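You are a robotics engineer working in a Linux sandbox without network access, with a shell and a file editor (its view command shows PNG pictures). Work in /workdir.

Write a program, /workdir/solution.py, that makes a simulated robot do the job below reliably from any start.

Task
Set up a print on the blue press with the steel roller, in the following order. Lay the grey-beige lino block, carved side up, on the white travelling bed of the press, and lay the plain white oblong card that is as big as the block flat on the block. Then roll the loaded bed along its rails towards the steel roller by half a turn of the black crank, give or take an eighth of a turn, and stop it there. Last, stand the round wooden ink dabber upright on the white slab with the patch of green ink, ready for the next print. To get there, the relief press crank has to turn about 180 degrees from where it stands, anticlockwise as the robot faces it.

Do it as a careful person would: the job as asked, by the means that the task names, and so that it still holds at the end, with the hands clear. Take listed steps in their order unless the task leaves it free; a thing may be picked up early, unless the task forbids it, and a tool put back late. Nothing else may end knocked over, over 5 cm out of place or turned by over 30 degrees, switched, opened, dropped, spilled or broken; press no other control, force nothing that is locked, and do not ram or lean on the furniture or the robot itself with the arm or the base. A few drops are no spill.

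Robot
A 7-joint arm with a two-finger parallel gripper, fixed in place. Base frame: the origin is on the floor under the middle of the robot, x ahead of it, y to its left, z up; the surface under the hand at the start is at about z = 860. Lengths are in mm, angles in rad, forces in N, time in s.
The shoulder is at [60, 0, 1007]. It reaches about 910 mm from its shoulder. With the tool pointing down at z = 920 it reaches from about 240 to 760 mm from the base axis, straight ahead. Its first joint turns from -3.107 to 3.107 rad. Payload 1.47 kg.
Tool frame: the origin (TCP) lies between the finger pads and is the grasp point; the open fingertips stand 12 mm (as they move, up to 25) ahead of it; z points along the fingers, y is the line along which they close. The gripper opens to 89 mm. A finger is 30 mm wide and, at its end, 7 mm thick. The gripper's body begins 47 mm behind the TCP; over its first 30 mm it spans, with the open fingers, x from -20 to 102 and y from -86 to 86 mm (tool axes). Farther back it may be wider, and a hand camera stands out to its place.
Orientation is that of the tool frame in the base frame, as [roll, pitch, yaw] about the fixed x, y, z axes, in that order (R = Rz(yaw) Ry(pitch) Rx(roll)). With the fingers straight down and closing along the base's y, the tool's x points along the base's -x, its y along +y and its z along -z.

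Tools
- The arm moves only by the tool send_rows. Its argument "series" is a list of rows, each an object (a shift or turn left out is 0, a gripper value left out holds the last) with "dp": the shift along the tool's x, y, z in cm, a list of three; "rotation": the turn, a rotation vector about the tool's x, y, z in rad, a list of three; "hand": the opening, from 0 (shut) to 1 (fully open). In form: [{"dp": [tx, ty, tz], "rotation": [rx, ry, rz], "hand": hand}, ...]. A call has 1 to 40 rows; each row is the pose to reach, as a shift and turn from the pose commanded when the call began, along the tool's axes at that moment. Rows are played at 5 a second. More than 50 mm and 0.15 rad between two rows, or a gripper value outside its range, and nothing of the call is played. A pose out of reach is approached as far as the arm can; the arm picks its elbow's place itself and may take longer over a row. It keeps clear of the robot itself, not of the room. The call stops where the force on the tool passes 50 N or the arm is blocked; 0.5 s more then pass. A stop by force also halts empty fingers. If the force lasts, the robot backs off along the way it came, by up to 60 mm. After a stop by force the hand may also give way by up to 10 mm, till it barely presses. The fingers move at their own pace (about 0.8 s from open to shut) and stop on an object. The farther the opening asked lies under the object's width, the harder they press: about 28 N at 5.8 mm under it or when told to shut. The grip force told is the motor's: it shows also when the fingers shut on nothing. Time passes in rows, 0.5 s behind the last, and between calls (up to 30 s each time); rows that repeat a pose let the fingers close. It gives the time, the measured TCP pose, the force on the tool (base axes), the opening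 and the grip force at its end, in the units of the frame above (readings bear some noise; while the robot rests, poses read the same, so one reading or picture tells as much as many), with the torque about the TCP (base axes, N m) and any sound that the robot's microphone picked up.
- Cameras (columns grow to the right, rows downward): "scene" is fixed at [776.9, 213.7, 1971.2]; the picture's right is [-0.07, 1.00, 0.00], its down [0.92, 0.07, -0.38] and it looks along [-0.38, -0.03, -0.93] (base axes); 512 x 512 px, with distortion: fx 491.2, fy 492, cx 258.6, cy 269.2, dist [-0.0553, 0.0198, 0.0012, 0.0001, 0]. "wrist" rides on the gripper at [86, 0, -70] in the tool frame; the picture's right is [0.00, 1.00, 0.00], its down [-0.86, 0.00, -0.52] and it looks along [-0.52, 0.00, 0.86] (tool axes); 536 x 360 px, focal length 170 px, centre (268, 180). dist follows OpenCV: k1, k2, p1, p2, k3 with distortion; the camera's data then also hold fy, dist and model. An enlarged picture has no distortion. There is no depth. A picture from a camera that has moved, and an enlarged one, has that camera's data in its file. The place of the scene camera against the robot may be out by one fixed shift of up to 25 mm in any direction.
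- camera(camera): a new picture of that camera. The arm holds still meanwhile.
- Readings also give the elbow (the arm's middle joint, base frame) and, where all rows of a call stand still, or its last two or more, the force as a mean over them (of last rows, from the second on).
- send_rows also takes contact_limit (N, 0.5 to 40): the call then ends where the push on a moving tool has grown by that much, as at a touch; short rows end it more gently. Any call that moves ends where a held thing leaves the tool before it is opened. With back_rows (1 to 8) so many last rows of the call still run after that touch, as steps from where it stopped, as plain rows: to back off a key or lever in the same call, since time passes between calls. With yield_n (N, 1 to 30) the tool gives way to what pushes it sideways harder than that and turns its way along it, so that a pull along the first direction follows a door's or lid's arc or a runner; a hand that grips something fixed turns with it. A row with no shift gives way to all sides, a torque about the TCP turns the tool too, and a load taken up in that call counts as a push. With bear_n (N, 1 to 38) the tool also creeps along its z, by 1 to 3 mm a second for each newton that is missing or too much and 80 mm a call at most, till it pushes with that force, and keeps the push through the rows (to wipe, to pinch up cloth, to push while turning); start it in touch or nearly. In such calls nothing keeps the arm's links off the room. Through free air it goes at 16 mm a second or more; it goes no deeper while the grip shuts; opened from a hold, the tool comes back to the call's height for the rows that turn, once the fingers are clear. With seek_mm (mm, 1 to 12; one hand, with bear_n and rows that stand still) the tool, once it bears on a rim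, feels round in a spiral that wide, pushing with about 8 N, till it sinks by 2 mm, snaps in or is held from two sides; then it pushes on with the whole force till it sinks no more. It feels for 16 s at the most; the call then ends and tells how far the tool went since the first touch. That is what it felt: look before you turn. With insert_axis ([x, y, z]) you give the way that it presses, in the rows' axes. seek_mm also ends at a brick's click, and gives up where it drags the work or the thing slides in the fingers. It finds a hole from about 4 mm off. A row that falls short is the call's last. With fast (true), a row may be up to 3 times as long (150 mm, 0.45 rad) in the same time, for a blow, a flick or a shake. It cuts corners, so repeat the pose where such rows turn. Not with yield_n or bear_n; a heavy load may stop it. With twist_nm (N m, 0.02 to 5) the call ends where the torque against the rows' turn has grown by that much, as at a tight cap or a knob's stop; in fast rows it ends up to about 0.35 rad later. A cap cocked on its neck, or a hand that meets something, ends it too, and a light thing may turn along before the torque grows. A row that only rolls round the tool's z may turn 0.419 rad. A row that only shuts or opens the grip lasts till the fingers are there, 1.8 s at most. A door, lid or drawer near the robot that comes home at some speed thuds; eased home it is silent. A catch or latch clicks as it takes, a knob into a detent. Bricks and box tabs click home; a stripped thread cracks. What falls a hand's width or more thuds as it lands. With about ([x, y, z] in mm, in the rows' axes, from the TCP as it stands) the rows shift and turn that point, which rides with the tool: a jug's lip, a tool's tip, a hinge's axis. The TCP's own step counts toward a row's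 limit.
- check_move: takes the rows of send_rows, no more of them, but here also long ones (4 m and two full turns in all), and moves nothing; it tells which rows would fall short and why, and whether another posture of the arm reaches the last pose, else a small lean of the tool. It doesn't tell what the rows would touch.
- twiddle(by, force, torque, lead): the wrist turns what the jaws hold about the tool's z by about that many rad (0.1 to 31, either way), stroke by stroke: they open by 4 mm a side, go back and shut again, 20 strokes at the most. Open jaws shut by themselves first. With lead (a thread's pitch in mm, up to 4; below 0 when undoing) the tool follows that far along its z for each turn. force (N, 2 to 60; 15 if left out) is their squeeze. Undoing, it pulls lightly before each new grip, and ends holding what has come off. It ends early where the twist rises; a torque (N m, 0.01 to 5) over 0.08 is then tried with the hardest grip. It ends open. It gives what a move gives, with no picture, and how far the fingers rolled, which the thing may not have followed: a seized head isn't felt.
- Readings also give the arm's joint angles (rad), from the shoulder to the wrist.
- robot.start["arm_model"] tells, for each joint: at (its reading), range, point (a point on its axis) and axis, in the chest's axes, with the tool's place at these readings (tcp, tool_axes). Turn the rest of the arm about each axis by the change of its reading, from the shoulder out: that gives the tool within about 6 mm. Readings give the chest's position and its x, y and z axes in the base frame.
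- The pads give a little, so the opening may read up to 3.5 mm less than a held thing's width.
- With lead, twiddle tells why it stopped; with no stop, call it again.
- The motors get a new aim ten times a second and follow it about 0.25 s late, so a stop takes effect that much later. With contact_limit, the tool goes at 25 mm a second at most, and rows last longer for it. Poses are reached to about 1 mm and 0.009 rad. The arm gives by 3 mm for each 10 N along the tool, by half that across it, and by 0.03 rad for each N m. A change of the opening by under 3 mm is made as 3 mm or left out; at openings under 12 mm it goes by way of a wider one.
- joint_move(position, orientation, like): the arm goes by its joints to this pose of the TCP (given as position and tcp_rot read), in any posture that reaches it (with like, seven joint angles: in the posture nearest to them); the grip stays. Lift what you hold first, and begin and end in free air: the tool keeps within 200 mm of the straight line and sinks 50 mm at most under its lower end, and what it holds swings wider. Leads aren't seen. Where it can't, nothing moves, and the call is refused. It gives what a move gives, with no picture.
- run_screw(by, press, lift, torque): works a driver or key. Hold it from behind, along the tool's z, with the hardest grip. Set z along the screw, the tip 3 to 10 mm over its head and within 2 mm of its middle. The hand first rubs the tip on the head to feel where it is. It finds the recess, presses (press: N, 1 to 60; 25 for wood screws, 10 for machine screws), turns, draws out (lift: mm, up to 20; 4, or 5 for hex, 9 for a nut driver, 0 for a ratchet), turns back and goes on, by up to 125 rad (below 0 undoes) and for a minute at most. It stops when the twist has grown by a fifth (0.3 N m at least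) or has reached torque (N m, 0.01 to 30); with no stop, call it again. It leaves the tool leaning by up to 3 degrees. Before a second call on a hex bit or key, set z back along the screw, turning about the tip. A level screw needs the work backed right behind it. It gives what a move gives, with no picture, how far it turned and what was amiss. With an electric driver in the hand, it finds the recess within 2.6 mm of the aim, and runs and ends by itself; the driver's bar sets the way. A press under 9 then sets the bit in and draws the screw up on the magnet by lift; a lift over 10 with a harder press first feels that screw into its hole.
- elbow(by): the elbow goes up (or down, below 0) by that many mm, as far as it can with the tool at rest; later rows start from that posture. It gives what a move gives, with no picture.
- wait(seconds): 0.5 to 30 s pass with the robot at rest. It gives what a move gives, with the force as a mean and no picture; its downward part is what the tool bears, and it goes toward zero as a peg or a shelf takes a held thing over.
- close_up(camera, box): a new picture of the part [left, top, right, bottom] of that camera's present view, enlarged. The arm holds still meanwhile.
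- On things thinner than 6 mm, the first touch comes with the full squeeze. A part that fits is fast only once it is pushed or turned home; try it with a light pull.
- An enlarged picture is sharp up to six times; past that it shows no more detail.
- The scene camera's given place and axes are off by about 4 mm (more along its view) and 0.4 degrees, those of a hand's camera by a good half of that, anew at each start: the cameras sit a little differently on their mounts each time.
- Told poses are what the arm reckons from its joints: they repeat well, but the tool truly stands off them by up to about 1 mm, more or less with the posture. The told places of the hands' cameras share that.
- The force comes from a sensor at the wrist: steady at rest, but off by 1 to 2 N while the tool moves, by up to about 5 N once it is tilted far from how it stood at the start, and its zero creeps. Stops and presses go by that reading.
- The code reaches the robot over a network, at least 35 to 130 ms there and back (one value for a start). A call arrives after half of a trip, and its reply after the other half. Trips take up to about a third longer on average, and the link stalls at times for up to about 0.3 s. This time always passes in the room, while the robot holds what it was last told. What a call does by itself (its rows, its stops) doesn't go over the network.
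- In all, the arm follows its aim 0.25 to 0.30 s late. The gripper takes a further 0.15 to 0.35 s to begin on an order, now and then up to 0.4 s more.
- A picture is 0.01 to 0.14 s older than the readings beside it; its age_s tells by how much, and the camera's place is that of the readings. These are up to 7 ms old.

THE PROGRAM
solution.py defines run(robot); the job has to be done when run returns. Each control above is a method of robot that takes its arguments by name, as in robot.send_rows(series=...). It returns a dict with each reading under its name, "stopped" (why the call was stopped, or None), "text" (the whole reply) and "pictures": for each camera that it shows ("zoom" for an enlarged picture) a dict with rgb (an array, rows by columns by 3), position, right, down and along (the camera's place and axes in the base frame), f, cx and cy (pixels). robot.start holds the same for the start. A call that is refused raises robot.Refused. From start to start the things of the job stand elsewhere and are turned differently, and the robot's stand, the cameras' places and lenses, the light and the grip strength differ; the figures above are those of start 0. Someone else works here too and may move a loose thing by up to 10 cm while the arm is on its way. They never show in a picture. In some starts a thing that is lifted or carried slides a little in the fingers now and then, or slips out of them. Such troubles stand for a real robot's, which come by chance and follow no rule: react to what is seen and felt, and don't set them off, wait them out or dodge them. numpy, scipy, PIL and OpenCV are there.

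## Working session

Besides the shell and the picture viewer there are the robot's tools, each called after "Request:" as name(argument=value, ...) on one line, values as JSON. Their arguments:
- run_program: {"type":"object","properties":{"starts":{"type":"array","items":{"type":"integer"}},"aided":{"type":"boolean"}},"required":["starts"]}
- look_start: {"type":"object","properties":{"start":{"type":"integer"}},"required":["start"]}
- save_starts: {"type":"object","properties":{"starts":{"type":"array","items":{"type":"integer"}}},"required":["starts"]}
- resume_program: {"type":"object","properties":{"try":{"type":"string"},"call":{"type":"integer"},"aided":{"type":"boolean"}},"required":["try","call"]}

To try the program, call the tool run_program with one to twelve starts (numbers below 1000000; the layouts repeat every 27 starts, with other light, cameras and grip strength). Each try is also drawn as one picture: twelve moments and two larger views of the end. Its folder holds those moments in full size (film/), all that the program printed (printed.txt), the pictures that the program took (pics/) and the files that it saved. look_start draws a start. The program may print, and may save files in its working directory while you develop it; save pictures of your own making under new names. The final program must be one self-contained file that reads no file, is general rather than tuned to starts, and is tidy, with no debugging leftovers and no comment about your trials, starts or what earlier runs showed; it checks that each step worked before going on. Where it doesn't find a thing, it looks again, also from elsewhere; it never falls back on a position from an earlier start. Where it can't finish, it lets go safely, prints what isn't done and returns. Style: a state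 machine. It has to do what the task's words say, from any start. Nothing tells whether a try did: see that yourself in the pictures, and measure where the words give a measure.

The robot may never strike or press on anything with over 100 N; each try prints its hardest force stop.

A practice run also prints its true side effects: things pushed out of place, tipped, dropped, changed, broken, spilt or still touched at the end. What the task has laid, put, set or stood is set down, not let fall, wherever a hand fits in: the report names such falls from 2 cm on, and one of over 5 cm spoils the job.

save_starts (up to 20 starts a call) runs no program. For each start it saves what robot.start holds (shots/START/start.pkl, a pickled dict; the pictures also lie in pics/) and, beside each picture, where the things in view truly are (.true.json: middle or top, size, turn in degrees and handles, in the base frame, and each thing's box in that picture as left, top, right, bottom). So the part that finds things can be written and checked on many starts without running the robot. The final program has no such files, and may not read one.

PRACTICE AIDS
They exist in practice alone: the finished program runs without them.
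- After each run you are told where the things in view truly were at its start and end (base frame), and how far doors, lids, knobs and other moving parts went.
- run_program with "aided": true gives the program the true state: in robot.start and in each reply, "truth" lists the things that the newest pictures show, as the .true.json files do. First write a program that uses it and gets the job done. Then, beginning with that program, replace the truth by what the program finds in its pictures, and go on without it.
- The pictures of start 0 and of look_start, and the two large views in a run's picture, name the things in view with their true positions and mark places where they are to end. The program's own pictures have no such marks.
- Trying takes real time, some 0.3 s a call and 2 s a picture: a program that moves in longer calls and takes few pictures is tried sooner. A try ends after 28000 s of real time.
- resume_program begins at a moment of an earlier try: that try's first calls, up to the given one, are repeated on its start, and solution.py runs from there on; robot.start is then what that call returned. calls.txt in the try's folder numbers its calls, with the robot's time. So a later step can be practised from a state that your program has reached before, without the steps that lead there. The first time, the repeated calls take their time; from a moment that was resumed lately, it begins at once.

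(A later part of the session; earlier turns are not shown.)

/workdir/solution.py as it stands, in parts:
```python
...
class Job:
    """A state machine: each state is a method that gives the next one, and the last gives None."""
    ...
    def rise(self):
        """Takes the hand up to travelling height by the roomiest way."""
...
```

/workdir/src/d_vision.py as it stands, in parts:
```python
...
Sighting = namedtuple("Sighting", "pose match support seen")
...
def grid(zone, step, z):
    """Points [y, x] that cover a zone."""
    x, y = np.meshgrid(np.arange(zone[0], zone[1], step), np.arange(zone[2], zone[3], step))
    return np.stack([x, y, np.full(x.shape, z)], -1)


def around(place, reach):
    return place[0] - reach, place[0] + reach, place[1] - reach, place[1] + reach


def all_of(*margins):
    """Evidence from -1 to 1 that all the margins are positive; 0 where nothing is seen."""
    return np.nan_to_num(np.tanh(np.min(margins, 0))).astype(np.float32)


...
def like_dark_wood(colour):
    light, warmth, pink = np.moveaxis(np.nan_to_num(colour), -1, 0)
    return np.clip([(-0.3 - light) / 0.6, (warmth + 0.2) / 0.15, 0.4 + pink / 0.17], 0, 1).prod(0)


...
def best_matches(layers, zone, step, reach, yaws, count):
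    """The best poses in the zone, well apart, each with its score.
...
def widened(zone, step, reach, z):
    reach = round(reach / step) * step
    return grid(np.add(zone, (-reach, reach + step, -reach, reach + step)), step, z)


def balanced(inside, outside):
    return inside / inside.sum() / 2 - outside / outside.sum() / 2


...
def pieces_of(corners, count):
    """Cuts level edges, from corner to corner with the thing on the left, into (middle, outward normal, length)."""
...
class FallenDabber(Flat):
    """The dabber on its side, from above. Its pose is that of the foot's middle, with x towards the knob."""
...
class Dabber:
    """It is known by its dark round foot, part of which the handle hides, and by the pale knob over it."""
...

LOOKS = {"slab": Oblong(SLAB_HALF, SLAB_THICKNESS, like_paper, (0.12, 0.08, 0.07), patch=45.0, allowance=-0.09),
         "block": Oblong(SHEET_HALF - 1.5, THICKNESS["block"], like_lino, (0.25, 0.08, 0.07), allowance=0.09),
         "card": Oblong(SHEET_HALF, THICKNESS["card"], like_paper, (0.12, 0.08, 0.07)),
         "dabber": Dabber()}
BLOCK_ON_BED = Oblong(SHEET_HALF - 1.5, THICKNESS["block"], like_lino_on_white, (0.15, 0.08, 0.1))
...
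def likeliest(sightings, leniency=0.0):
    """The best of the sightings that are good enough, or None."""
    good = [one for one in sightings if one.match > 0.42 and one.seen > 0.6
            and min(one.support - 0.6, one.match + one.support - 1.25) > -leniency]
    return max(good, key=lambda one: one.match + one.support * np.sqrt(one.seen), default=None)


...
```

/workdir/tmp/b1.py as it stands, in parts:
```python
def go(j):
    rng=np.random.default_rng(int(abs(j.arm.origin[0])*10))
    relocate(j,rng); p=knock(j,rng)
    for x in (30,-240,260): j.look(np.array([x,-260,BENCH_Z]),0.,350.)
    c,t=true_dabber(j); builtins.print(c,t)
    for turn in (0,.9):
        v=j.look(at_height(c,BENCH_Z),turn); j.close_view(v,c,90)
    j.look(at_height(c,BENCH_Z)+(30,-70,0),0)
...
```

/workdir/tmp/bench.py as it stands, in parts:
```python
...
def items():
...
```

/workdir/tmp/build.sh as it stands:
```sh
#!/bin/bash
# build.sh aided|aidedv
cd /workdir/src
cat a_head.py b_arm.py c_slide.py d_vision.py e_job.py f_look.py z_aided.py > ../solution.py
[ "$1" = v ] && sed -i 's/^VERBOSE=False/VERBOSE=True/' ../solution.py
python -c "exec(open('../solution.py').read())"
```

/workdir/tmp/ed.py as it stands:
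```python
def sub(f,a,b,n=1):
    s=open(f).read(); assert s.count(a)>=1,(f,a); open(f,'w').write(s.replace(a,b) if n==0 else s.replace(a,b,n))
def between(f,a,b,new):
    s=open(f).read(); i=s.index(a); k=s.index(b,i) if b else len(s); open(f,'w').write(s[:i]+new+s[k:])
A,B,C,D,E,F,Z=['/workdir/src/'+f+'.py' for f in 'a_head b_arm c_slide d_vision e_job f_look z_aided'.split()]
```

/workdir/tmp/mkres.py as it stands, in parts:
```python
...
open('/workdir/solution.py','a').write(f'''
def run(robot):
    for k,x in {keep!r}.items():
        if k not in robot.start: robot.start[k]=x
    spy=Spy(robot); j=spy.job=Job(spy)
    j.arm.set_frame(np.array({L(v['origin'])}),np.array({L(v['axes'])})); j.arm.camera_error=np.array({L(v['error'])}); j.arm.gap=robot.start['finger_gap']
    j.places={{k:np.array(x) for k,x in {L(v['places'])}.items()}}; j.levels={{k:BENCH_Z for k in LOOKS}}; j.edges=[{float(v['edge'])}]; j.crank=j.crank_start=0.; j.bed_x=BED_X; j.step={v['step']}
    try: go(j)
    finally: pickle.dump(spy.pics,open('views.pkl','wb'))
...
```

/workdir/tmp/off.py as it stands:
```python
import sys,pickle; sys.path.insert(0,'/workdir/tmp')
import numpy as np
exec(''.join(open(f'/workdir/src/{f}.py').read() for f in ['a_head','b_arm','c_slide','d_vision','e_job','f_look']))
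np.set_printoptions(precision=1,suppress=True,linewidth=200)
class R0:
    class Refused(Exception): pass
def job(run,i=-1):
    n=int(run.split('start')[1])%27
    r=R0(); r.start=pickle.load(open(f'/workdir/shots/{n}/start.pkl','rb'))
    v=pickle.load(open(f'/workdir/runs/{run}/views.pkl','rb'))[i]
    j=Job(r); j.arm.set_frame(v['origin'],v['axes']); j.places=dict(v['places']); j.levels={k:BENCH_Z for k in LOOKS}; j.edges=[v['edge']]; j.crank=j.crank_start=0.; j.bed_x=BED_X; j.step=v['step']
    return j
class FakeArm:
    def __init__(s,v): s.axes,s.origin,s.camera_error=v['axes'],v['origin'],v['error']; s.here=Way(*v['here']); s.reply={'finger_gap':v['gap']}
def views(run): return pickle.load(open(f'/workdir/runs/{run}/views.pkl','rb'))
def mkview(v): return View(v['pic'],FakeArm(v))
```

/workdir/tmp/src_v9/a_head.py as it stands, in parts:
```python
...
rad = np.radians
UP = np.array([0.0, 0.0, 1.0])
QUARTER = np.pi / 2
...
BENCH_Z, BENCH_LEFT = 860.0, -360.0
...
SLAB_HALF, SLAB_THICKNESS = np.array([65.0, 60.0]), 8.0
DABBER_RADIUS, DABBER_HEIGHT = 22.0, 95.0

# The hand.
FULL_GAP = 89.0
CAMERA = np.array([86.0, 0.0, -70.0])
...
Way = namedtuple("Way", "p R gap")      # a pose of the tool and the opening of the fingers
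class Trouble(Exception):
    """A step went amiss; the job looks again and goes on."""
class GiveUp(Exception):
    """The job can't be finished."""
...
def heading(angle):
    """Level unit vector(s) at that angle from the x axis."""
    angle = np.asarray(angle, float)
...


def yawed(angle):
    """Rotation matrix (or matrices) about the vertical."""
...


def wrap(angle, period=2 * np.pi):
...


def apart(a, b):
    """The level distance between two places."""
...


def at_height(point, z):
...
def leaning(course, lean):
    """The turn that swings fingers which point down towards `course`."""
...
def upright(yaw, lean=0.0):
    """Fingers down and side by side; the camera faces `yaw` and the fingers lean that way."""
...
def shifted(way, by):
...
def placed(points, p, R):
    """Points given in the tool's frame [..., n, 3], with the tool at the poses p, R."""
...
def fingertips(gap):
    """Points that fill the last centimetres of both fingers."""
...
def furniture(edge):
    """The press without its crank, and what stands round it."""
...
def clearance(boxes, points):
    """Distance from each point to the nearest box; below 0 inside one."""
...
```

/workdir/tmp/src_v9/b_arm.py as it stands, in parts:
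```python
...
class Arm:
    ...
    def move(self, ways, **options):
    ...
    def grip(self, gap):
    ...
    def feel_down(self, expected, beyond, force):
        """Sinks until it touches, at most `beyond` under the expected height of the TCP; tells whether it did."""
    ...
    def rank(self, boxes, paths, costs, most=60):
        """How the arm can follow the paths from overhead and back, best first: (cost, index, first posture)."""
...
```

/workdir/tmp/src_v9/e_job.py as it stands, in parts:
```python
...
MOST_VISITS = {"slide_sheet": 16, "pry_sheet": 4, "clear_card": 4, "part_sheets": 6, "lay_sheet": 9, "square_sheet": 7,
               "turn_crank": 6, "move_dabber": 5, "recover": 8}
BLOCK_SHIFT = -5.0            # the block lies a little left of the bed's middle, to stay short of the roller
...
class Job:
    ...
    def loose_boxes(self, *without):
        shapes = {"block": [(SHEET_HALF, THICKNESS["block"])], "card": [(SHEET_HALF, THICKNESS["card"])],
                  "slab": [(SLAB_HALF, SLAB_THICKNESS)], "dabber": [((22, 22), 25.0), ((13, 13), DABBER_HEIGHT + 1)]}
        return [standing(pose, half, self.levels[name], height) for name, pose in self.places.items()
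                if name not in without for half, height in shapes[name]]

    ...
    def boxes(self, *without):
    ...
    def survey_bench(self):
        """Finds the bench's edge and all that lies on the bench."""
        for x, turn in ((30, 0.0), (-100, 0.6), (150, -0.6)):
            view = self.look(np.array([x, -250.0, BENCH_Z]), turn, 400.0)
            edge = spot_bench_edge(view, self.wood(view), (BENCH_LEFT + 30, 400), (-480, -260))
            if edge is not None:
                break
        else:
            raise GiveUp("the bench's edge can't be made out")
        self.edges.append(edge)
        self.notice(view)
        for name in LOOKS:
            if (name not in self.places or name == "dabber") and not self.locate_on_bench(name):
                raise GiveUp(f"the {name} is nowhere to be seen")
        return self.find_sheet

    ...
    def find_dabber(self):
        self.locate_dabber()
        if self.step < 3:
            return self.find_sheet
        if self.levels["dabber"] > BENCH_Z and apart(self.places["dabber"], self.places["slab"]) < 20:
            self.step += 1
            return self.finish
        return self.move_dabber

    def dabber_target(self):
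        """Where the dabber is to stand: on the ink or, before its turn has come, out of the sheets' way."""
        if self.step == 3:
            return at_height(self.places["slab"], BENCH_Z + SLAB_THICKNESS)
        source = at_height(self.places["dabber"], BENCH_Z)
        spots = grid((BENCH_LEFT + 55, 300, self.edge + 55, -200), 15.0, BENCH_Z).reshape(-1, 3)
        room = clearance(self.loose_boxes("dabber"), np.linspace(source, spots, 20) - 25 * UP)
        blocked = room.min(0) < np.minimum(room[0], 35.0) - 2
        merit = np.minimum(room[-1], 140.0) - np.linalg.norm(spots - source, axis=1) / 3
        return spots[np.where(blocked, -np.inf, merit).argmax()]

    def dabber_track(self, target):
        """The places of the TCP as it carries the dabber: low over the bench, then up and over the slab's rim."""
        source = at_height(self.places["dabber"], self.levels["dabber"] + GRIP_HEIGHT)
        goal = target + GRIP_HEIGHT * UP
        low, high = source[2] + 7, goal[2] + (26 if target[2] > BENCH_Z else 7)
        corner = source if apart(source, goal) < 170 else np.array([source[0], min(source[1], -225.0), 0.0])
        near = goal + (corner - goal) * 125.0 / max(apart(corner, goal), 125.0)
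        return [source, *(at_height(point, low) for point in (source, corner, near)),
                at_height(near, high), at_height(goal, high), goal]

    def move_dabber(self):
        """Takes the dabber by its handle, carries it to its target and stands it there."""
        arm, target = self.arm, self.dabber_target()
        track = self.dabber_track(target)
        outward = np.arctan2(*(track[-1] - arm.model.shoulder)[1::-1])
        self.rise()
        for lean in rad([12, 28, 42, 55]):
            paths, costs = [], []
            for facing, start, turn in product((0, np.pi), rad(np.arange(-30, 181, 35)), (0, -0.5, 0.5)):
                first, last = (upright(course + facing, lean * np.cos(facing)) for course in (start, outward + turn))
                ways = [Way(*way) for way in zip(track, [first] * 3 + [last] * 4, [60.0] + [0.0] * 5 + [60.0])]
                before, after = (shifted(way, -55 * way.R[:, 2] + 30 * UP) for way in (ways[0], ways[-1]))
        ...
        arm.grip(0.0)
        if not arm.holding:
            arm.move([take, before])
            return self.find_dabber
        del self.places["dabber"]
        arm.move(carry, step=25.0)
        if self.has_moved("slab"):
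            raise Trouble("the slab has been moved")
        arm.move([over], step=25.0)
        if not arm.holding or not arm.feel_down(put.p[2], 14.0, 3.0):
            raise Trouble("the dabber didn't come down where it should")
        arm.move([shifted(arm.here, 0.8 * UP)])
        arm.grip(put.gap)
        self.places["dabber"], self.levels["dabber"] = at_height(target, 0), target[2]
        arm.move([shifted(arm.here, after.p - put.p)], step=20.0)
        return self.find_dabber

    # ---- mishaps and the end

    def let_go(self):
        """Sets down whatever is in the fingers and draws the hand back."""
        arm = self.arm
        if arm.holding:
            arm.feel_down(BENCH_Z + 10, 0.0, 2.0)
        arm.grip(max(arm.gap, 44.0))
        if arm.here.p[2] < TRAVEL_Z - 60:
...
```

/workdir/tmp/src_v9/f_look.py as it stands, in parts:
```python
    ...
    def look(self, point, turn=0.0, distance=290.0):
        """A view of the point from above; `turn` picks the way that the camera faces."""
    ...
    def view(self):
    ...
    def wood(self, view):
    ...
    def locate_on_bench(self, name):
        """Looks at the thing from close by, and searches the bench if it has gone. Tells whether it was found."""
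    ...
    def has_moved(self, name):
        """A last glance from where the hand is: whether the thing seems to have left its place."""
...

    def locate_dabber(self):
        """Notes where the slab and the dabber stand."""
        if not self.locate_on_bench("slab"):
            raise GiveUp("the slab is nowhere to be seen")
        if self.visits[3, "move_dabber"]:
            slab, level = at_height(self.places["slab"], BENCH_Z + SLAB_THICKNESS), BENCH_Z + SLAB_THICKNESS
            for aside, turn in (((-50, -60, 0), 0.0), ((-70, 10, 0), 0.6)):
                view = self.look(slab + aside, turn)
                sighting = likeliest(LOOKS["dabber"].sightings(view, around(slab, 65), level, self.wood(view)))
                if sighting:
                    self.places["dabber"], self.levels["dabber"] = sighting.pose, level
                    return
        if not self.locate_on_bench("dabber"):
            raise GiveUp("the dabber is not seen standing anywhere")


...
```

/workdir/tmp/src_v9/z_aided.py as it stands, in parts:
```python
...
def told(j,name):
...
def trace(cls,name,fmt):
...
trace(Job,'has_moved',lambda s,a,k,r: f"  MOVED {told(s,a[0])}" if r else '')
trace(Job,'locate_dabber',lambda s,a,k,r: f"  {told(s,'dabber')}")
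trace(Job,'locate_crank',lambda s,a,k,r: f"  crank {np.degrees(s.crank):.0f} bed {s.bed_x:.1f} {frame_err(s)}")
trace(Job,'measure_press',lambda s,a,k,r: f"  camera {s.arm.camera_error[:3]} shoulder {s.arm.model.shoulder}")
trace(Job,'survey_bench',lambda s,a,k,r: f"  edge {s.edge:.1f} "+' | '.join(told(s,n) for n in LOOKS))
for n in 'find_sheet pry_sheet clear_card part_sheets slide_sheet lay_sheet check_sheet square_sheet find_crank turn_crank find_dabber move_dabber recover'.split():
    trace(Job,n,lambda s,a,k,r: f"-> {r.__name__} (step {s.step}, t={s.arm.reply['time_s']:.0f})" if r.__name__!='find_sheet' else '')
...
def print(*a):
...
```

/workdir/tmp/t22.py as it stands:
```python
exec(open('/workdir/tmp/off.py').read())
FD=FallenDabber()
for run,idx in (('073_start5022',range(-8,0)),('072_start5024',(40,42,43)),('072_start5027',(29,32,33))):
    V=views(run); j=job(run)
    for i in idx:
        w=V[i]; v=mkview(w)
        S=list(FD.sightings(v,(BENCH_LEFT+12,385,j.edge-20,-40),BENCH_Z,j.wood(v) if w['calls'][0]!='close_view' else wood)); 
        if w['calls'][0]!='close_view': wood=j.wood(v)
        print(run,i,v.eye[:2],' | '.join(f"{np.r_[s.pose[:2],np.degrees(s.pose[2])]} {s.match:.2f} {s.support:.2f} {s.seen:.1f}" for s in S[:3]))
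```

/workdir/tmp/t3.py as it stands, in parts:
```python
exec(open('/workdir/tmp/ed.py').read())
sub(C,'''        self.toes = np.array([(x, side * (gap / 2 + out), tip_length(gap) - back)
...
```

```bash
cd /workdir; cp tmp/src_v9/d_vision.py src/d_vision.py; cat > tmp/e5.py <<'P'
exec(open('/workdir/tmp/ed.py').read())
sub(D,'LOOKS = {"slab"','''class FallenDabber:
    """The dabber on its side, from above. Its pose is that of the foot's middle, with x towards the knob."""

    AXIS_Z, REACH, SCALE = 19.0, 90.0, (0.2, 0.08, 0.1)
    PROFILE = np.array([(-12, 14), (-5, 22.5), (4, 22.5), (14, 14), (14.1, 10), (38, 8.5), (74, 12.5), (83, 5)])

    def outside(self, points):
        x, y = points[..., 0], np.abs(points[..., 1])
        return np.max([y - np.interp(x, *self.PROFILE.T), self.PROFILE[0, 0] - x, x - self.PROFILE[-1, 0]], 0)

    def weigh(self, points):
        out, x = self.outside(points), points[..., 0]
        return balanced((out < 0) & (x < 13), (out > 1) & (out < 9) & (x < 10) | (out < -3) & (x > 20) & (x < 70))

    def weigh_rim(self, points):
        out, by_handle = self.outside(points), points[..., 0] > 24
        return balanced(by_handle & (np.abs(out) < 2.5), by_handle & ((out < -5) | (out > 6) & (out < 11)))

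    def fit(self, view, pose, level):
        """The pose near the given one at which the outline shows best, its support, and how much of it is seen."""
        right, left = (np.pad(self.PROFILE * (1, side), ((0, 0), (0, 1))) for side in (-1, 1))
        pieces = pieces_of([*left[3::-1], *right[:4]], 2) + pieces_of([*right[4:], *left[:3:-1]], 4)
        rim, normals, _ = (np.array(column) for column in zip(*pieces))
        poses = pose + np.array(list(product(np.arange(-4.0, 5), repeat=3))) * (1, 1, 0.025)
        middles = poses * (1, 1, 0) + (level + self.AXIS_Z) * UP
        colours = [view.colours(placed(rim + out * normals, middles, yawed(poses[:, 2]))) for out in (-6, -2, 2, 6)]
        within, across, beyond = np.linalg.norm(np.diff(colours, axis=0) / self.SCALE, axis=-1)
        edges = across - np.minimum(within, beyond)
        edges = edges[best := np.nan_to_num(np.tanh(edges / 1.5)).sum(1).argmax()]
        return poses[best], (edges > 0.4).sum() / max(np.isfinite(edges).sum(), 1), np.isfinite(edges).mean()

    def sightings(self, view, zone, level, surface):
        colours = view.colours(widened(zone, 2.0, self.REACH, level + self.AXIS_Z)) - surface
        change = np.linalg.norm(np.gradient(colours / self.SCALE, axis=(0, 1)), axis=(0, 3))
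        layers = [(1.5 * like_dark_wood(colours), self.weigh), (all_of(change / 0.5), self.weigh_rim)]
        for match, pose in best_matches(layers, zone, 2.0, self.REACH, rad(np.arange(0, 360, 6)), 3):
            pose, support, seen = self.fit(view, pose, level)
            yield Sighting(pose, match, support, seen)


LOOKS = {"slab"''')
P
python tmp/e5.py; time python tmp/t22.py; python --version
```

```text
073_start5022 -8 [  32.6 -262.5] [ 224.  -269.    76.3] 0.60 0.50 1.0 | [ 208.  -257.    21.1] 0.45 0.69 1.0 | [ 212.  -209.   183.1] 0.37 0.50 1.0
073_start5022 -7 [-237.3 -262.9] [ 212.  -263.   316.3] 0.56 0.61 0.9 | [ 232.  -272.    94.3] 0.56 0.85 0.6 | [ 207.  -211.   181.7] 0.40 0.48 1.0
073_start5022 -6 [ 261.2 -262.7] [ 220. -267.   84.] 0.57 1.00 1.0 | [ 200.  -257.    30.3] 0.38 0.43 1.0 | [ 226.  -241.   190.3] 0.26 0.48 1.0
073_start5022 -5 [ 227.3 -234.4] [ 221.  -267.    83.7] 0.58 0.88 1.0 | [ 208.  -251.    20.9] 0.41 0.45 1.0 | [ 224.  -205.   162.3] 0.24 0.33 1.0
073_start5022 -4 [ 227.3 -234.4] [ 223.  -268.    86.9] 0.64 0.98 1.0 | [ 206.  -255.     5.7] 0.44 0.60 1.0 | [ 205.  -277.     8.9] 0.30 0.64 1.0
073_start5022 -3 [ 229.2 -232.2] [ 222.  -268.    85.4] 0.61 0.95 1.0 | [ 216. -252.   18.] 0.44 0.60 1.0 | [ 221.  -192.   178.3] 0.34 0.52 1.0
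073_start5022 -2 [ 229.2 -232.2] [ 223.  -267.    86.9] 0.64 0.95 1.0 | [ 209.  -250.   344.9] 0.46 0.69 1.0 | [ 206.  -273.     4.3] 0.32 0.64 1.0
073_start5022 -1 [ 257.7 -304.4] [ 221. -267.   84.] 0.66 0.95 1.0 | [ 206.  -258.    38.9] 0.40 0.40 1.0 | [ 215.  -236.     4.6] 0.28 0.55 1.0
072_start5024 40 [  33.4 -261.5] [  55.  -318.   310.6] 0.74 0.86 1.0 | [  42.  -333.   328.6] 0.34 0.62 1.0 | [-346.  -168.    97.4] 0.31 0.74 1.0
072_start5024 42 [  80.6 -382.2] [  54.  -318.   310.6] 0.74 0.90 1.0 | [  45.  -336.    -2.9] 0.32 0.36 1.0 | [  63. -305.  180.] 0.26 0.21 1.0
072_start5024 43 [  64.1 -301.3] [  55.  -318.   310.6] 0.72 0.98 1.0 | [  41.  -333.   327.1] 0.32 0.60 1.0 | [  66.  -305.   296.9] 0.29 0.52 1.0
072_start5027 29 [ 351. -245.] [ 143.  -292.6  274.6] 0.57 0.88 1.0 | [ 158.  -290.6  127.4] 0.39 0.40 1.0 | [ 119.  -300.6   72. ] 0.33 0.40 1.0
072_start5027 32 [ 169.9 -368.1] [ 144.  -291.6  274.6] 0.69 0.98 1.0 | [ 125.  -309.6  352.6] 0.31 0.40 1.0 | [ 158.  -287.6  140.9] 0.29 0.43 1.0
072_start5027 33 [ 160.7 -232.6] [ 146.  -291.6  270.3] 0.63 0.93 1.0 | [ 132.  -270.6  359.7] 0.31 0.38 1.0 | [ 160.  -283.6  277.4] 0.30 0.56 0.9
Python 3.13.15
real	0m4.807s
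user	0m4.648s
sys	0m0.222s
```

```bash
cd /workdir; cat > tmp/t23.py <<'P'
exec(open('/workdir/tmp/off.py').read())
import glob,os,multiprocessing as mp
cv2.setNumThreads(1)
FD=FallenDabber()
def one(run):
    out=[]
    try: V=views(run); j=job(run)
    except Exception as e: return out
    for i,w in enumerate(V):
        p=w['places'].get('dabber')
        if p is None or w['calls'][0]!='view' or 'has_moved' in w['calls']: continue
        v=mkview(w); d=apart(p,v.eye)
        if d>200: continue
        try: S=list(FD.sightings(v,around(p,30),BENCH_Z,j.wood(v)))
        except Exception as e: continue
        s=max(S,key=lambda s:s.match+s.support)
        out.append((run,i,d,v.eye[2]-860,s.match,s.support,s.seen,np.degrees(wrap(s.pose[2]-np.arctan2(*(p[:2]-v.eye[:2])[::-1])))))
    return out
runs=[os.path.basename(d) for d in sorted(glob.glob('/workdir/runs/0[67]*')) if os.path.exists(d+'/views.pkl') and not d.endswith(('072_start5024','072_start5027')) and '073' not in d]
R=sum(mp.Pool(os.cpu_count()).map(one,runs),[])
print(len(R))
for lo,hi in ((0,40),(40,80),(80,120),(120,200)):
    r=sorted([x for x in R if lo<=x[2]<hi],key=lambda x:-x[4]-x[5]); print(lo,hi,len(r))
    for x in r[:5]: print('  ',x[0],x[1],'d %.0f h %.0f match %.2f sup %.2f seen %.1f rel %.0f'%x[2:])
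P
nproc; time python tmp/t23.py 2>&1 | tail -30
```

```text
2
245
0 40 28
   072_start5022 30 d 31 h 394 match 0.50 sup 0.67 seen 1.0 rel 63
   060_start5011 32 d 2 h 288 match 0.40 sup 0.74 seen 1.0 rel 72
   060_start5011 28 d 2 h 288 match 0.34 sup 0.74 seen 1.0 rel -154
   060_start5005 30 d 2 h 291 match 0.38 sup 0.69 seen 1.0 rel -165
   060_start5009 30 d 2 h 293 match 0.39 sup 0.67 seen 1.0 rel 106
40 80 33
   072_start5026 42 d 77 h 297 match 0.52 sup 0.76 seen 1.0 rel -14
   071_start5004 55 d 78 h 303 match 0.56 sup 0.71 seen 1.0 rel -32
   071_start5012 35 d 79 h 298 match 0.57 sup 0.69 seen 1.0 rel -27
   060_start5010 36 d 76 h 297 match 0.49 sup 0.76 seen 1.0 rel -22
   071_start2051 31 d 75 h 297 match 0.53 sup 0.71 seen 1.0 rel 129
80 120 34
   072_start5030 28 d 86 h 278 match 0.47 sup 0.83 seen 1.0 rel -2
   072_start5023 39 d 85 h 278 match 0.45 sup 0.81 seen 1.0 rel -2
   060_start5005 31 d 80 h 298 match 0.55 sup 0.69 seen 1.0 rel -45
   072_start5028 28 d 85 h 276 match 0.47 sup 0.76 seen 1.0 rel -16
   060_start5001 29 d 85 h 276 match 0.45 sup 0.76 seen 1.0 rel -22
120 200 150
   072_start5028 16 d 171 h 290 match 0.53 sup 1.00 seen 0.6 rel 7
   072_start5029 14 d 198 h 292 match 0.60 sup 0.92 seen 0.6 rel 6
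   072_start5022 19 d 143 h 287 match 0.45 sup 1.00 seen 0.3 rel -49
   071_start3031 14 d 198 h 292 match 0.57 sup 0.87 seen 0.5 rel 0
   060_start5008 18 d 164 h 291 match 0.51 sup 0.88 seen 1.0 rel 3
real	0m21.375s
user	0m35.457s
sys	0m2.366s
```

```bash
cd /workdir; cat > tmp/e6.py <<'P'
exec(open('/workdir/tmp/ed.py').read())
sub(D,'''        edges = across - np.minimum(within, beyond)
        edges = edges[best := np.nan_to_num(np.tanh(edges / 1.5)).sum(1).argmax()]
        return poses[best], (edges > 0.4).sum() / max(np.isfinite(edges).sum(), 1), np.isfinite(edges).mean()
''','''        edges = across - np.minimum(within, beyond)
        best = np.nan_to_num(np.tanh(edges / 1.5)).sum(1).argmax()
        seen = np.isfinite(edges[best])
        return poses[best], (edges[best] > 0.4).sum() / max(seen.sum(), 1), seen.mean()
''')
sub(D,'''         "dabber": Dabber()}''','''         "dabber": Dabber(), "fallen dabber": FallenDabber()}''')
sub(A,'''DABBER_RADIUS, DABBER_HEIGHT = 22.0, 95.0
''','''DABBER_RADIUS, DABBER_HEIGHT = 22.0, 95.0
FALLEN_TILT = rad(98)         # of the dabber's handle from upright, when it lies on its side
THINGS = ("slab", "block", "card", "dabber")
''')
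sub(E,'for name in LOOKS:','for name in THINGS:'); sub(F,'for name in LOOKS:','for name in THINGS:')
sub(Z,"for n in LOOKS))","for n in THINGS))"); sub(Z,'move_dabber recover','move_dabber right_dabber recover')
sub(Z,"""f"  {told(s,'dabber')}")""","""f"  {told(s,'dabber')}"+(f" FALLEN {s.places['fallen dabber']*(1,1,57.3)}" if 'fallen dabber' in s.places else ''))
trace(Job,'sight_fallen',lambda s,a,k,r: r and f"   fallen? {r.pose*(1,1,57.3)} {r.match:.2f} {r.support:.2f} {r.seen:.1f}")""")
sub(E,'"move_dabber": 5, "recover": 8}','"move_dabber": 6, "right_dabber": 6, "recover": 8}')
sub(E,'''"dabber": [((22, 22), 25.0), ((13, 13), DABBER_HEIGHT + 1)]}''','''"dabber": [((22, 22), 25.0), ((13, 13), DABBER_HEIGHT + 1)],
                  "fallen dabber": [((14, 23), 46.0), ((85, 13), 30.0)]}''')
sub(E,'''        self.locate_dabber()
        if self.step < 3:''','''        self.locate_dabber()
        if "fallen dabber" in self.places:
            return self.right_dabber
        if self.step < 3:''')
between(E,'    def dabber_target(self):','    def dabber_track(','''    def free_spot(self, name, wanted):
        """A place on the bench with the wanted room round it, near the thing and with a free way there."""
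        source = at_height(self.places[name], BENCH_Z)
        spots = grid((BENCH_LEFT + 55, 300, self.edge + 55, -200), 15.0, BENCH_Z).reshape(-1, 3)
        room = clearance(self.loose_boxes(name), np.linspace(source, spots, 20) - 25 * UP)
        blocked = room.min(0) < np.minimum(room[0], 35.0) - 2
        merit = np.minimum(room[-1], wanted) - np.linalg.norm(spots - source, axis=1) / 3
        return spots[np.where(blocked, -np.inf, merit).argmax()]

''')
sub(E,'''        """Takes the dabber by its handle, carries it to its target and stands it there."""
        arm, target = self.arm, self.dabber_target()
''','''        """Takes the dabber by its handle and stands it on the ink or, before its turn, out of the sheets' way."""
        arm, ink = self.arm, at_height(self.places["slab"], BENCH_Z + SLAB_THICKNESS)
        target = ink if self.step == 3 else self.free_spot("dabber", 140.0)
''')
between(E,'''        arm.move([over], step=25.0)
        if not arm.holding or''','    # ---- mishaps and the end','''        return self.stand_dabber(over, put, after, target)

    def stand_dabber(self, over, put, after, target):
        """Feels for the support with the foot of the held dabber, and lets go."""
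        arm = self.arm
        arm.move([over], step=25.0)
        if not arm.holding or not arm.feel_down(put.p[2], 14.0, 3.0):
            raise Trouble("the dabber didn't come down where it should")
        arm.move([shifted(arm.here, 0.8 * UP)])
        arm.grip(put.gap)
        self.places["dabber"], self.levels["dabber"] = at_height(target, 0), target[2]
        arm.move([shifted(arm.here, after.p - put.p)], step=20.0)
        return self.find_dabber

    def righting_path(self, target, turn, lean, facing):
        """Pinches the knob of the fallen dabber and raises it about the foot, which moves low to the target.

        Once it stands, the fingers lean by `lean` the way that the knob lay, turned by `turn`."""
        pose, shares = self.places["fallen dabber"], np.linspace(0.0, 1.0, 5)
        tools = [leaning(course, (share - 1) * FALLEN_TILT) @ upright(course + facing, lean * np.cos(facing))
                 for share, course in zip(shares, pose[2] + turn * shares)]
        tips = fingertips(25.0) @ tools[0].T
        pad = tips[np.abs(tips[:, 2] - tips[:, 2].min() - 11) < 1].mean(0)
        hold = tools[0].T @ (64.0 * leaning(pose[2], -FALLEN_TILT) @ UP - pad)       # from the foot's middle to the TCP
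        foot = at_height(pose, BENCH_Z + DABBER_RADIUS + 1)
        take = Way(foot + tools[0] @ hold, tools[0], 50.0)
        raising = [Way(middle + R @ hold, R, 0.0)
                   for middle, R in zip(np.linspace(foot + 15 * UP, target + 30 * UP, len(shares)), tools)]
        put = shifted(raising[-1], (Dabber.FOOT_Z - 30) * UP)._replace(gap=60.0)
        before, after = (shifted(way, 50 * UP - back * way.R[:, 2]) for way, back in ((take, 30), (put, 55)))
        return [before, shifted(take, 30 * UP), take, *raising, put, after]

    def right_dabber(self):
        """Stands the fallen dabber up at a free spot near by."""
        arm, name = self.arm, "fallen dabber"
        target, paths, costs = self.free_spot(name, 70.0), [], []
        outward = np.arctan2(*(target - arm.model.shoulder)[1::-1])
        for lean, facing, aside in product(rad([42, 55, 70, 85]), (0, np.pi), rad([0, -35, 35, -70, 70, -110, 110])):
            turn = wrap(outward + aside - self.places[name][2])
            paths.append(self.righting_path(target, turn, lean, facing))
            costs.append(0.3 * abs(turn) + 0.3 * abs(aside) + abs(lean - rad(60)))
        path = paths[self.approach(paths, costs, "stand the dabber up", self.boxes(name))]
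        before, near, take, *raising, over, put, after = path
        if self.has_moved(name):
            return self.find_dabber
        arm.move([near], step=15.0)
        if arm.feel_down(take.p[2], 0.0, 3.0):
            arm.move([shifted(arm.here, 4 * UP)])
        arm.grip(0.0)
        if not arm.holding:
            arm.move([near, before])
            return self.find_dabber
        del self.places[name]
        arm.move(raising, step=12.0, turn=0.08)
        return self.stand_dabber(over, put, after, target)

''')
between(F,'    def locate_dabber(self):','def run(robot)','''    def locate_on_slab(self):
        """Looks for the dabber standing on the slab. Tells whether it is there."""
        level = BENCH_Z + SLAB_THICKNESS
        slab = at_height(self.places["slab"], level)
        for aside, turn in (((-50, -60, 0), 0.0), ((-70, 10, 0), 0.6)):
            view = self.look(slab + aside, turn)
            sighting = likeliest(LOOKS["dabber"].sightings(view, around(slab, 65), level, self.wood(view)))
            if sighting:
                self.places["dabber"], self.levels["dabber"] = sighting.pose, level
                return True
        return False

    def sight_fallen(self, point, zone, leniency=0.0):
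        view = self.look(at_height(point, BENCH_Z))
        return likeliest(LOOKS["fallen dabber"].sightings(view, zone, BENCH_Z, self.wood(view)), leniency)

    def locate_fallen(self, near):
        """Tells whether the dabber lies on its side there: then, unlike a standing one, it looks alike from aside."""
        first = self.sight_fallen(near, around(near, 35))
        if not first:
            return False
        aside = 70 * heading(wrap(first.pose[2] + QUARTER, np.pi) if abs(np.sin(first.pose[2])) > 0.7
                             else wrap(first.pose[2], np.pi) - QUARTER)
        second = self.sight_fallen(first.pose + aside, around(first.pose, 12), leniency=0.1)
        if not second or abs(wrap(second.pose[2] - first.pose[2])) > rad(12):
            return False
        self.places["fallen dabber"], self.levels["fallen dabber"] = first.pose, BENCH_Z
        self.places.pop("dabber", None)
        return True

    def locate_dabber(self):
        """Notes where the slab is, and where the dabber stands or lies."""
        self.places.pop("fallen dabber", None)
        if not self.locate_on_bench("slab"):
            raise GiveUp("the slab is nowhere to be seen")
        if self.visits[3, "move_dabber"] and self.locate_on_slab() or self.locate_on_bench("dabber"):
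            self.locate_fallen(self.places["dabber"])
            return
        for y, x in product((-290.0, -190.0), (30.0, -110.0, -250.0, 170.0, 310.0)):
            hunch = self.sight_fallen((x, y), (BENCH_LEFT, 400, self.edge, -100), leniency=0.1)
            if hunch and self.locate_fallen(hunch.pose):
                return
        raise GiveUp("the dabber is nowhere to be seen")


''')
P
python tmp/e6.py; bash tmp/final.sh; sed -i 's/for k in LOOKS/for k in THINGS/' tmp/off.py tmp/mkres.py
cat > tmp/t24.py <<'P'
exec(open('/workdir/tmp/off.py').read())
import time
for run in sys.argv[1:]:
    j=job(run); j.step=3; j.crank=np.pi; j.places={'slab':j.places['slab']}; j.levels['fallen dabber']=BENCH_Z
    j.arm.reply=dict(j.arm.reply)
    print(run,j.arm.model.shoulder,j.places['slab'])
    class Done(Exception): pass
    def approach(paths,costs,purpose,boxes):
        r=j.arm.rank(boxes,paths,costs); raise Done(r[0][:2] if r else None)
    j.approach=approach
    for y in (-340,-260,-180):
        line=''
        for x in (-300,-150,0,130,260):
            s=''
            for a in range(0,360,45):
                p=np.array([x,y,rad(a)]); j.places['fallen dabber']=p
                pts=np.array([at_height(p,866)+d*heading(p[2]) for d in (0,40,75)])
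                if clearance(furniture(j.edge),pts).min()<15: s+='.'; continue
                try: j.right_dabber()
                except Done as d: s+='X' if d.args[0] is None else str(min(9,int(d.args[0][0])))
            line+=s+'  '
        print(y,line)
P
time python tmp/t24.py 072_start5024 072_start5027 072_start5022
```

```text
unused ['__init__', '_']
2015 lines 
072_start5024 [-320.5 -725.7 1007. ] [ 341.3 -318.6    1. ]
-340 01110121  01101111  01001110  XX111110  XXX0111X  
-260 00XX0111  0XX01111  1XX11110  XXXX1110  XXXXXXXX  
-180 0..X.111  X...1111  X...3110  X...X11X  XX..XXXX  
072_start5027 [-159.6 -658.3 1006.9] [ 347.3 -242.1   -1.1]
-340 10110022  01110241  01100220  01001210  11001100  
-260 003X0011  0XX10121  01X10120  01XX1110  1XX11111  
-180 1..X.111  X...1121  1...1111  0...X110  XX..1111  
072_start5022 [-117.5 -676.8 1007.1] [ 360.9 -276.7    0.4]
-340 00110111  01100132  01100120  01001110  11001110  
-260 002X0011  0XX10111  01X10120  00XX1110  1XX01211  
-180 0..X.111  X...1111  0...2110  0...X110  XX..1111  
real	3m58.929s
user	3m58.396s
sys	0m0.180s
```

```bash
cd /workdir; cat > tmp/e7.py <<'P'
exec(open('/workdir/tmp/ed.py').read())
between(E,'    def righting_path(','''        before, near, take, *raising''','''    def righting_path(self, target, end_course, end_tilt, lean, facing):
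        """Pinches the knob of the fallen dabber and swings it about the foot, which moves low to the target.

        The fingers meet the dabber's axis at the angle `lean`."""
        pose = self.places["fallen dabber"]
        courses = pose[2] + np.linspace(0.0, wrap(end_course - pose[2]), 5)
        tools = [leaning(course, -tilt) @ upright(course + facing, lean * np.cos(facing))
                 for course, tilt in zip(courses, np.linspace(FALLEN_TILT, end_tilt, 5))]
        tips = fingertips(25.0) @ tools[0].T
        pad = tips[np.abs(tips[:, 2] - tips[:, 2].min() - 11) < 1].mean(0)
        hold = tools[0].T @ (64.0 * leaning(pose[2], -FALLEN_TILT) @ UP - pad)       # from the foot's middle to the TCP
        foot = at_height(pose, BENCH_Z + DABBER_RADIUS + 1)
        end = target + (DABBER_RADIUS + 1 if end_tilt else Dabber.FOOT_Z) * UP
        take, put = Way(foot + tools[0] @ hold, tools[0], 50.0), Way(end + tools[-1] @ hold, tools[-1], 60.0)
        raising = [Way(middle + 16 * UP + R @ hold, R, 0.0) for middle, R in zip(np.linspace(foot, end, 5), tools)]
        before, after = (shifted(way, 50 * UP - back * way.R[:, 2]) for way, back in ((take, 30), (put, 55)))
        return [before, shifted(take, 30 * UP), take, *raising, put, after]

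    def right_dabber(self):
        """Stands the fallen dabber up at a free spot near by; where the arm can't, it first lays it more handily."""
        arm, name = self.arm, "fallen dabber"
        target = self.free_spot(name, 70.0)
        outward = np.arctan2(*(target - arm.model.shoulder)[1::-1])
        stand_up = product(outward + rad([0, -35, 35, -70, 70, -110, 110]), [0.0], rad([42, 55, 70, 85]), (0, np.pi))
        turn_round = product(rad([0, -30, -150, 180]), [FALLEN_TILT], rad([80, 98, 118, 138]), (0, np.pi))
        self.rise()
        for options in map(list, (stand_up, turn_round)):
            paths = [self.righting_path(target, *option) for option in options]
            costs = [0.3 * abs(wrap(course - self.places[name][2])) + abs(lean - max(tilt, rad(60)))
                     for course, tilt, lean, _ in options]
            index = arm.approach(self.boxes(name), paths, costs)
            if index is not None:
                break
        else:
            raise Trouble("no way for the arm to stand the dabber up")
''')
sub(E,'before, near, take, *raising, over, put, after = path\n','before, near, take, *raising, over, put, after = paths[index]\n')
P
python tmp/e7.py; cat > tmp/z_tip.py <<'P'

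def true_dabber(j):
    t=j.robot.T.get('ink dabber'); a=j.arm
    return t and (a.axes.T@(np.array(t['centre'])-a.origin), t)
def lay_down(j,rng,yaws=None):
    a=j.arm; src=at_height(j.places['dabber'],j.levels['dabber'])
    for k in range(400):
        p=np.array([rng.uniform(-320,300),rng.uniform(j.edge+30,-150),rng.uniform(-np.pi,np.pi) if yaws is None else rng.choice(yaws)+rng.uniform(-.3,.3)])
        pts=np.array([at_height(p,866)+d*heading(p[2]) for d in (0,40,75)])
        if clearance(furniture(j.edge),pts).min()<25 or clearance(j.loose_boxes('dabber'),pts-25*UP).min()<30 or pts[2,1]<j.edge+10 or pts[2,0]<BENCH_LEFT+10 or apart(p,src)>330: continue
        j.places['fallen dabber']=p; j.levels['fallen dabber']=BENCH_Z
        outward=np.arctan2(*(src-a.model.shoulder)[1::-1])
        paths=[j.righting_path(src,outward+x,0.,l,f)[::-1] for x,l,f in product(rad([0,-35,35,-70,70,-110,110]),rad([42,55,70,85]),(0,np.pi))]
        del j.places['fallen dabber']
        j.rise(); i=a.approach(j.boxes('dabber'),paths,np.zeros(len(paths)))
        if i is None: continue
        after,put,*mid,take,near,before=paths[i]
        a.move([put],step=15.); a.grip(0.); a.move(mid,step=15.); a.feel_down(take.p[2],1.,3.); a.grip(50.); a.move([near,before])
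        del j.places['dabber']; print('LAID',p*(1,1,57.3)); return
P
cat > tmp/b1.py <<'P'
def go(j):
    rng=np.random.default_rng(int(abs(j.arm.origin[0])*10)+SEED)
    for k in range(3):
        lay_down(j,rng,YAWS); j.step=3; j.visits.clear(); j.visits[0,'find_sheet']=1; j.visits[3,'move_dabber']=k>0
        state=j.find_dabber
        for n in range(14):
            if state==j.finish: break
            j.visits[j.step,state.__name__]+=1
            try: state=state()
            except Trouble as t: print('TROUBLE',t); state=j.recover
        print('RESULT',state.__name__,{k[1]:int(v) for k,v in j.visits.items()},true_dabber(j)[1]['tilt'])
def find_sheet(self): go(self)
Job.find_sheet=find_sheet
SEED=0; YAWS=None
P
bash tmp/final.sh; bash tmp/build.sh; cat tmp/z_tip.py tmp/b1.py >> solution.py
```

```text
unused ['_', '__init__']
2022 lines 
```

Request:
run_program(starts=[5027,5022,5021], aided=true)

```text
start 5027: the program ran to its end; ended at 415 s after 299 calls; force stops 0; side effects: ink dabber tipped; picture: runs/074_start5027/film.png
truly, at the start (base frame, mm): lino block middle [514.0, -303.0, 863.0], turned -45.0 degrees; relief press bed top top [720.0, 3.0, 946.0], turned -90.0 degrees; printing card middle [430.0, -30.0, 860.0], turned -89.0 degrees; relief press crank middle [712.0, -160.0, 984.0], turned to 0.0 degrees (shut 0.0, open 667.0); ink dabber middle [574.0, 151.0, 907.0], turned -163.0 degrees; ink slab middle [476.0, -507.0, 864.0], turned -151.0 degrees
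truly, at the end (base frame, mm): lino block middle [514.0, -303.0, 863.0], turned -45.0 degrees; relief press bed top top [720.0, 3.0, 946.0], turned -90.0 degrees; printing card middle [430.0, -30.0, 860.0], turned -89.0 degrees; relief press crank middle [712.0, -160.0, 984.0], turned to 0.0 degrees (shut 0.0, open 667.0); ink dabber middle [428.0, -375.0, 878.0], turned 1.0 degrees; ink slab middle [476.0, -507.0, 864.0], turned -151.0 degrees; flower press screw middle [580.0, -690.0, 1033.0], turned to 0.0 degrees (shut 0.0, open 1440.0); cosmos blossom middle [420.0, -630.0, 862.0], turned 0.0 degrees; flower press platen middle [580.0, -690.0, 926.0], slid to 0.0 (shut 0.0, open 33.0); cosmos blossom middle [420.0, -700.0, 862.0], turned 0.0 degrees
truly, parts that move: relief press crank turns from 0 (shut) to 667 (open) degrees: 0 at the start, 0 to 0 on the way, 0 at the end; relief press bed slides from 0 (shut) to 326 (open) mm: 0 at the start, 0 to 0 on the way, 0 at the end; tenth drying rack leaf turns from 0 (shut) to 40 (open) degrees: -0 at the start, -0 to -0 on the way, -0 at the end; ninth drying rack leaf turns from 0 (shut) to 40 (open) degrees: -0 at the start, -0 to -0 on the way, -0 at the end; eighth drying rack leaf turns from 0 (shut) to 40 (open) degrees: -0 at the start, -0 to -0 on the way, -0 at the end; seventh drying rack leaf turns from 0 (shut) to 40 (open) degrees: -0 at the start, -0 to -0 on the way, -0 at the end; sixth drying rack leaf turns from 0 (shut) to 40 (open) degrees: -0 at the start, -0 to -0 on the way, -0 at the end; flower press screw turns from 0 (shut) to 1440 (open) degrees: 0 at the start, 0 to 0 on the way, 0 at the end
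LAID
RESULT
LAID
Not finished (the dabber is nowhere to be seen): the dabber does not stand on the slab.
{}

start 5022: the program ran to its end; ended at 418 s after 306 calls; force stops 0; side effects: ink dabber tipped; picture: runs/074_start5022/film.png
truly, at the start (base frame, mm): lino block middle [487.0, 217.0, 863.0], turned 33.0 degrees; relief press bed top top [507.0, 511.0, 946.0], turned -45.0 degrees; printing card middle [325.0, 283.0, 860.0], turned -44.0 degrees; relief press crank middle [616.0, 390.0, 984.0], turned to 0.0 degrees (shut 0.0, open 667.0); ink dabber middle [414.0, 393.0, 907.0], turned -84.0 degrees; ink slab middle [682.0, -55.0, 864.0], turned 156.0 degrees; relief press bed middle [507.0, 511.0, 940.0], slid to 0.0 (shut 0.0, open 326.0)
truly, at the end (base frame, mm): lino block middle [487.0, 217.0, 863.0], turned 33.0 degrees; relief press bed top top [507.0, 511.0, 946.0], turned -45.0 degrees; printing card middle [325.0, 283.0, 860.0], turned -44.0 degrees; relief press crank middle [616.0, 390.0, 984.0], turned to 0.0 degrees (shut 0.0, open 667.0); ink dabber middle [641.0, 129.0, 878.0], turned 21.0 degrees; ink slab middle [682.0, -55.0, 864.0], turned 156.0 degrees; flower press screw middle [898.0, -78.0, 1033.0], turned to 0.0 degrees (shut 0.0, open 1440.0); cosmos blossom middle [742.0, -149.0, 862.0], turned 45.0 degrees; flower press platen middle [898.0, -78.0, 926.0], slid to 0.0 (shut 0.0, open 33.0)
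truly, parts that move: relief press crank turns from 0 (shut) to 667 (open) degrees: 0 at the start, 0 to 0 on the way, 0 at the end; relief press bed slides from 0 (shut) to 326 (open) mm: 0 at the start, 0 to 0 on the way, 0 at the end; lino drawer slides from 0 (shut) to 416 (open) mm: 0 at the start, 0 to 0 on the way, 0 at the end; tenth drying rack leaf turns from 0 (shut) to 40 (open) degrees: -0 at the start, -0 to -0 on the way, -0 at the end; ninth drying rack leaf turns from 0 (shut) to 40 (open) degrees: -0 at the start, -0 to -0 on the way, -0 at the end; card drawer slides from 0 (shut) to 416 (open) mm: 0 at the start, 0 to 0 on the way, 0 at the end; eighth drying rack leaf turns from 0 (shut) to 40 (open) degrees: -0 at the start, -0 to -0 on the way, -0 at the end; seventh drying rack leaf turns from 0 (shut) to 40 (open) degrees: -0 at the start, -0 to -0 on the way, -0 at the end
LAID
RESULT
LAID
Not finished (the dabber is nowhere to be seen): the dabber does not stand on the slab.
{}

start 5021: the program ran to its end; ended at 465 s after 341 calls; force stops 0; side effects: ink dabber tipped; picture: runs/074_start5021/film.png
truly, at the start (base frame, mm): lino block middle [464.0, -13.0, 863.0], turned -93.0 degrees; relief press bed top top [670.0, 253.0, 946.0], turned -90.0 degrees; printing card middle [380.0, 220.0, 860.0], turned -89.0 degrees; relief press crank middle [662.0, 90.0, 984.0], turned to 0.0 degrees (shut 0.0, open 667.0); ink dabber middle [494.0, 403.0, 907.0], turned -121.0 degrees; ink slab middle [374.0, -215.0, 864.0], turned -135.0 degrees
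truly, at the end (base frame, mm): lino block middle [464.0, -13.0, 863.0], turned -93.0 degrees; relief press bed top top [670.0, 253.0, 946.0], turned -90.0 degrees; printing card middle [380.0, 220.0, 860.0], turned -89.0 degrees; relief press crank middle [662.0, 90.0, 984.0], turned to 0.0 degrees (shut 0.0, open 667.0); ink dabber middle [491.0, 112.0, 878.0], turned -7.0 degrees; ink slab middle [374.0, -215.0, 864.0], turned -135.0 degrees; flower press screw middle [530.0, -440.0, 1033.0], turned to 0.0 degrees (shut 0.0, open 1440.0); cosmos blossom middle [370.0, -380.0, 862.0], turned 0.0 degrees; flower press platen middle [530.0, -440.0, 926.0], slid to 0.0 (shut 0.0, open 33.0); cosmos blossom middle [370.0, -450.0, 862.0], turned 0.0 degrees
truly, parts that move: relief press crank turns from 0 (shut) to 667 (open) degrees: 0 at the start, 0 to 0 on the way, 0 at the end; relief press bed slides from 0 (shut) to 326 (open) mm: 0 at the start, 0 to 0 on the way, 0 at the end; ninth drying rack leaf turns from 0 (shut) to 40 (open) degrees: -0 at the start, -0 to -0 on the way, -0 at the end; tenth drying rack leaf turns from 0 (shut) to 40 (open) degrees: -0 at the start, -0 to -0 on the way, -0 at the end; eighth drying rack leaf turns from 0 (shut) to 40 (open) degrees: -0 at the start, -0 to -0 on the way, -0 at the end; seventh drying rack leaf turns from 0 (shut) to 40 (open) degrees: -0 at the start, -0 to -0 on the way, -0 at the end; sixth drying rack leaf turns from 0 (shut) to 40 (open) degrees: -0 at the start, -0 to -0 on the way, -0 at the end; flower press screw turns from 0 (shut) to 1440 (open) degrees: 0 at the start, 0 to 0 on the way, 0 at the end
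LAID
RESULT
LAID
Not finished (the dabber is nowhere to be seen): the dabber does not stand on the slab.
{}
```

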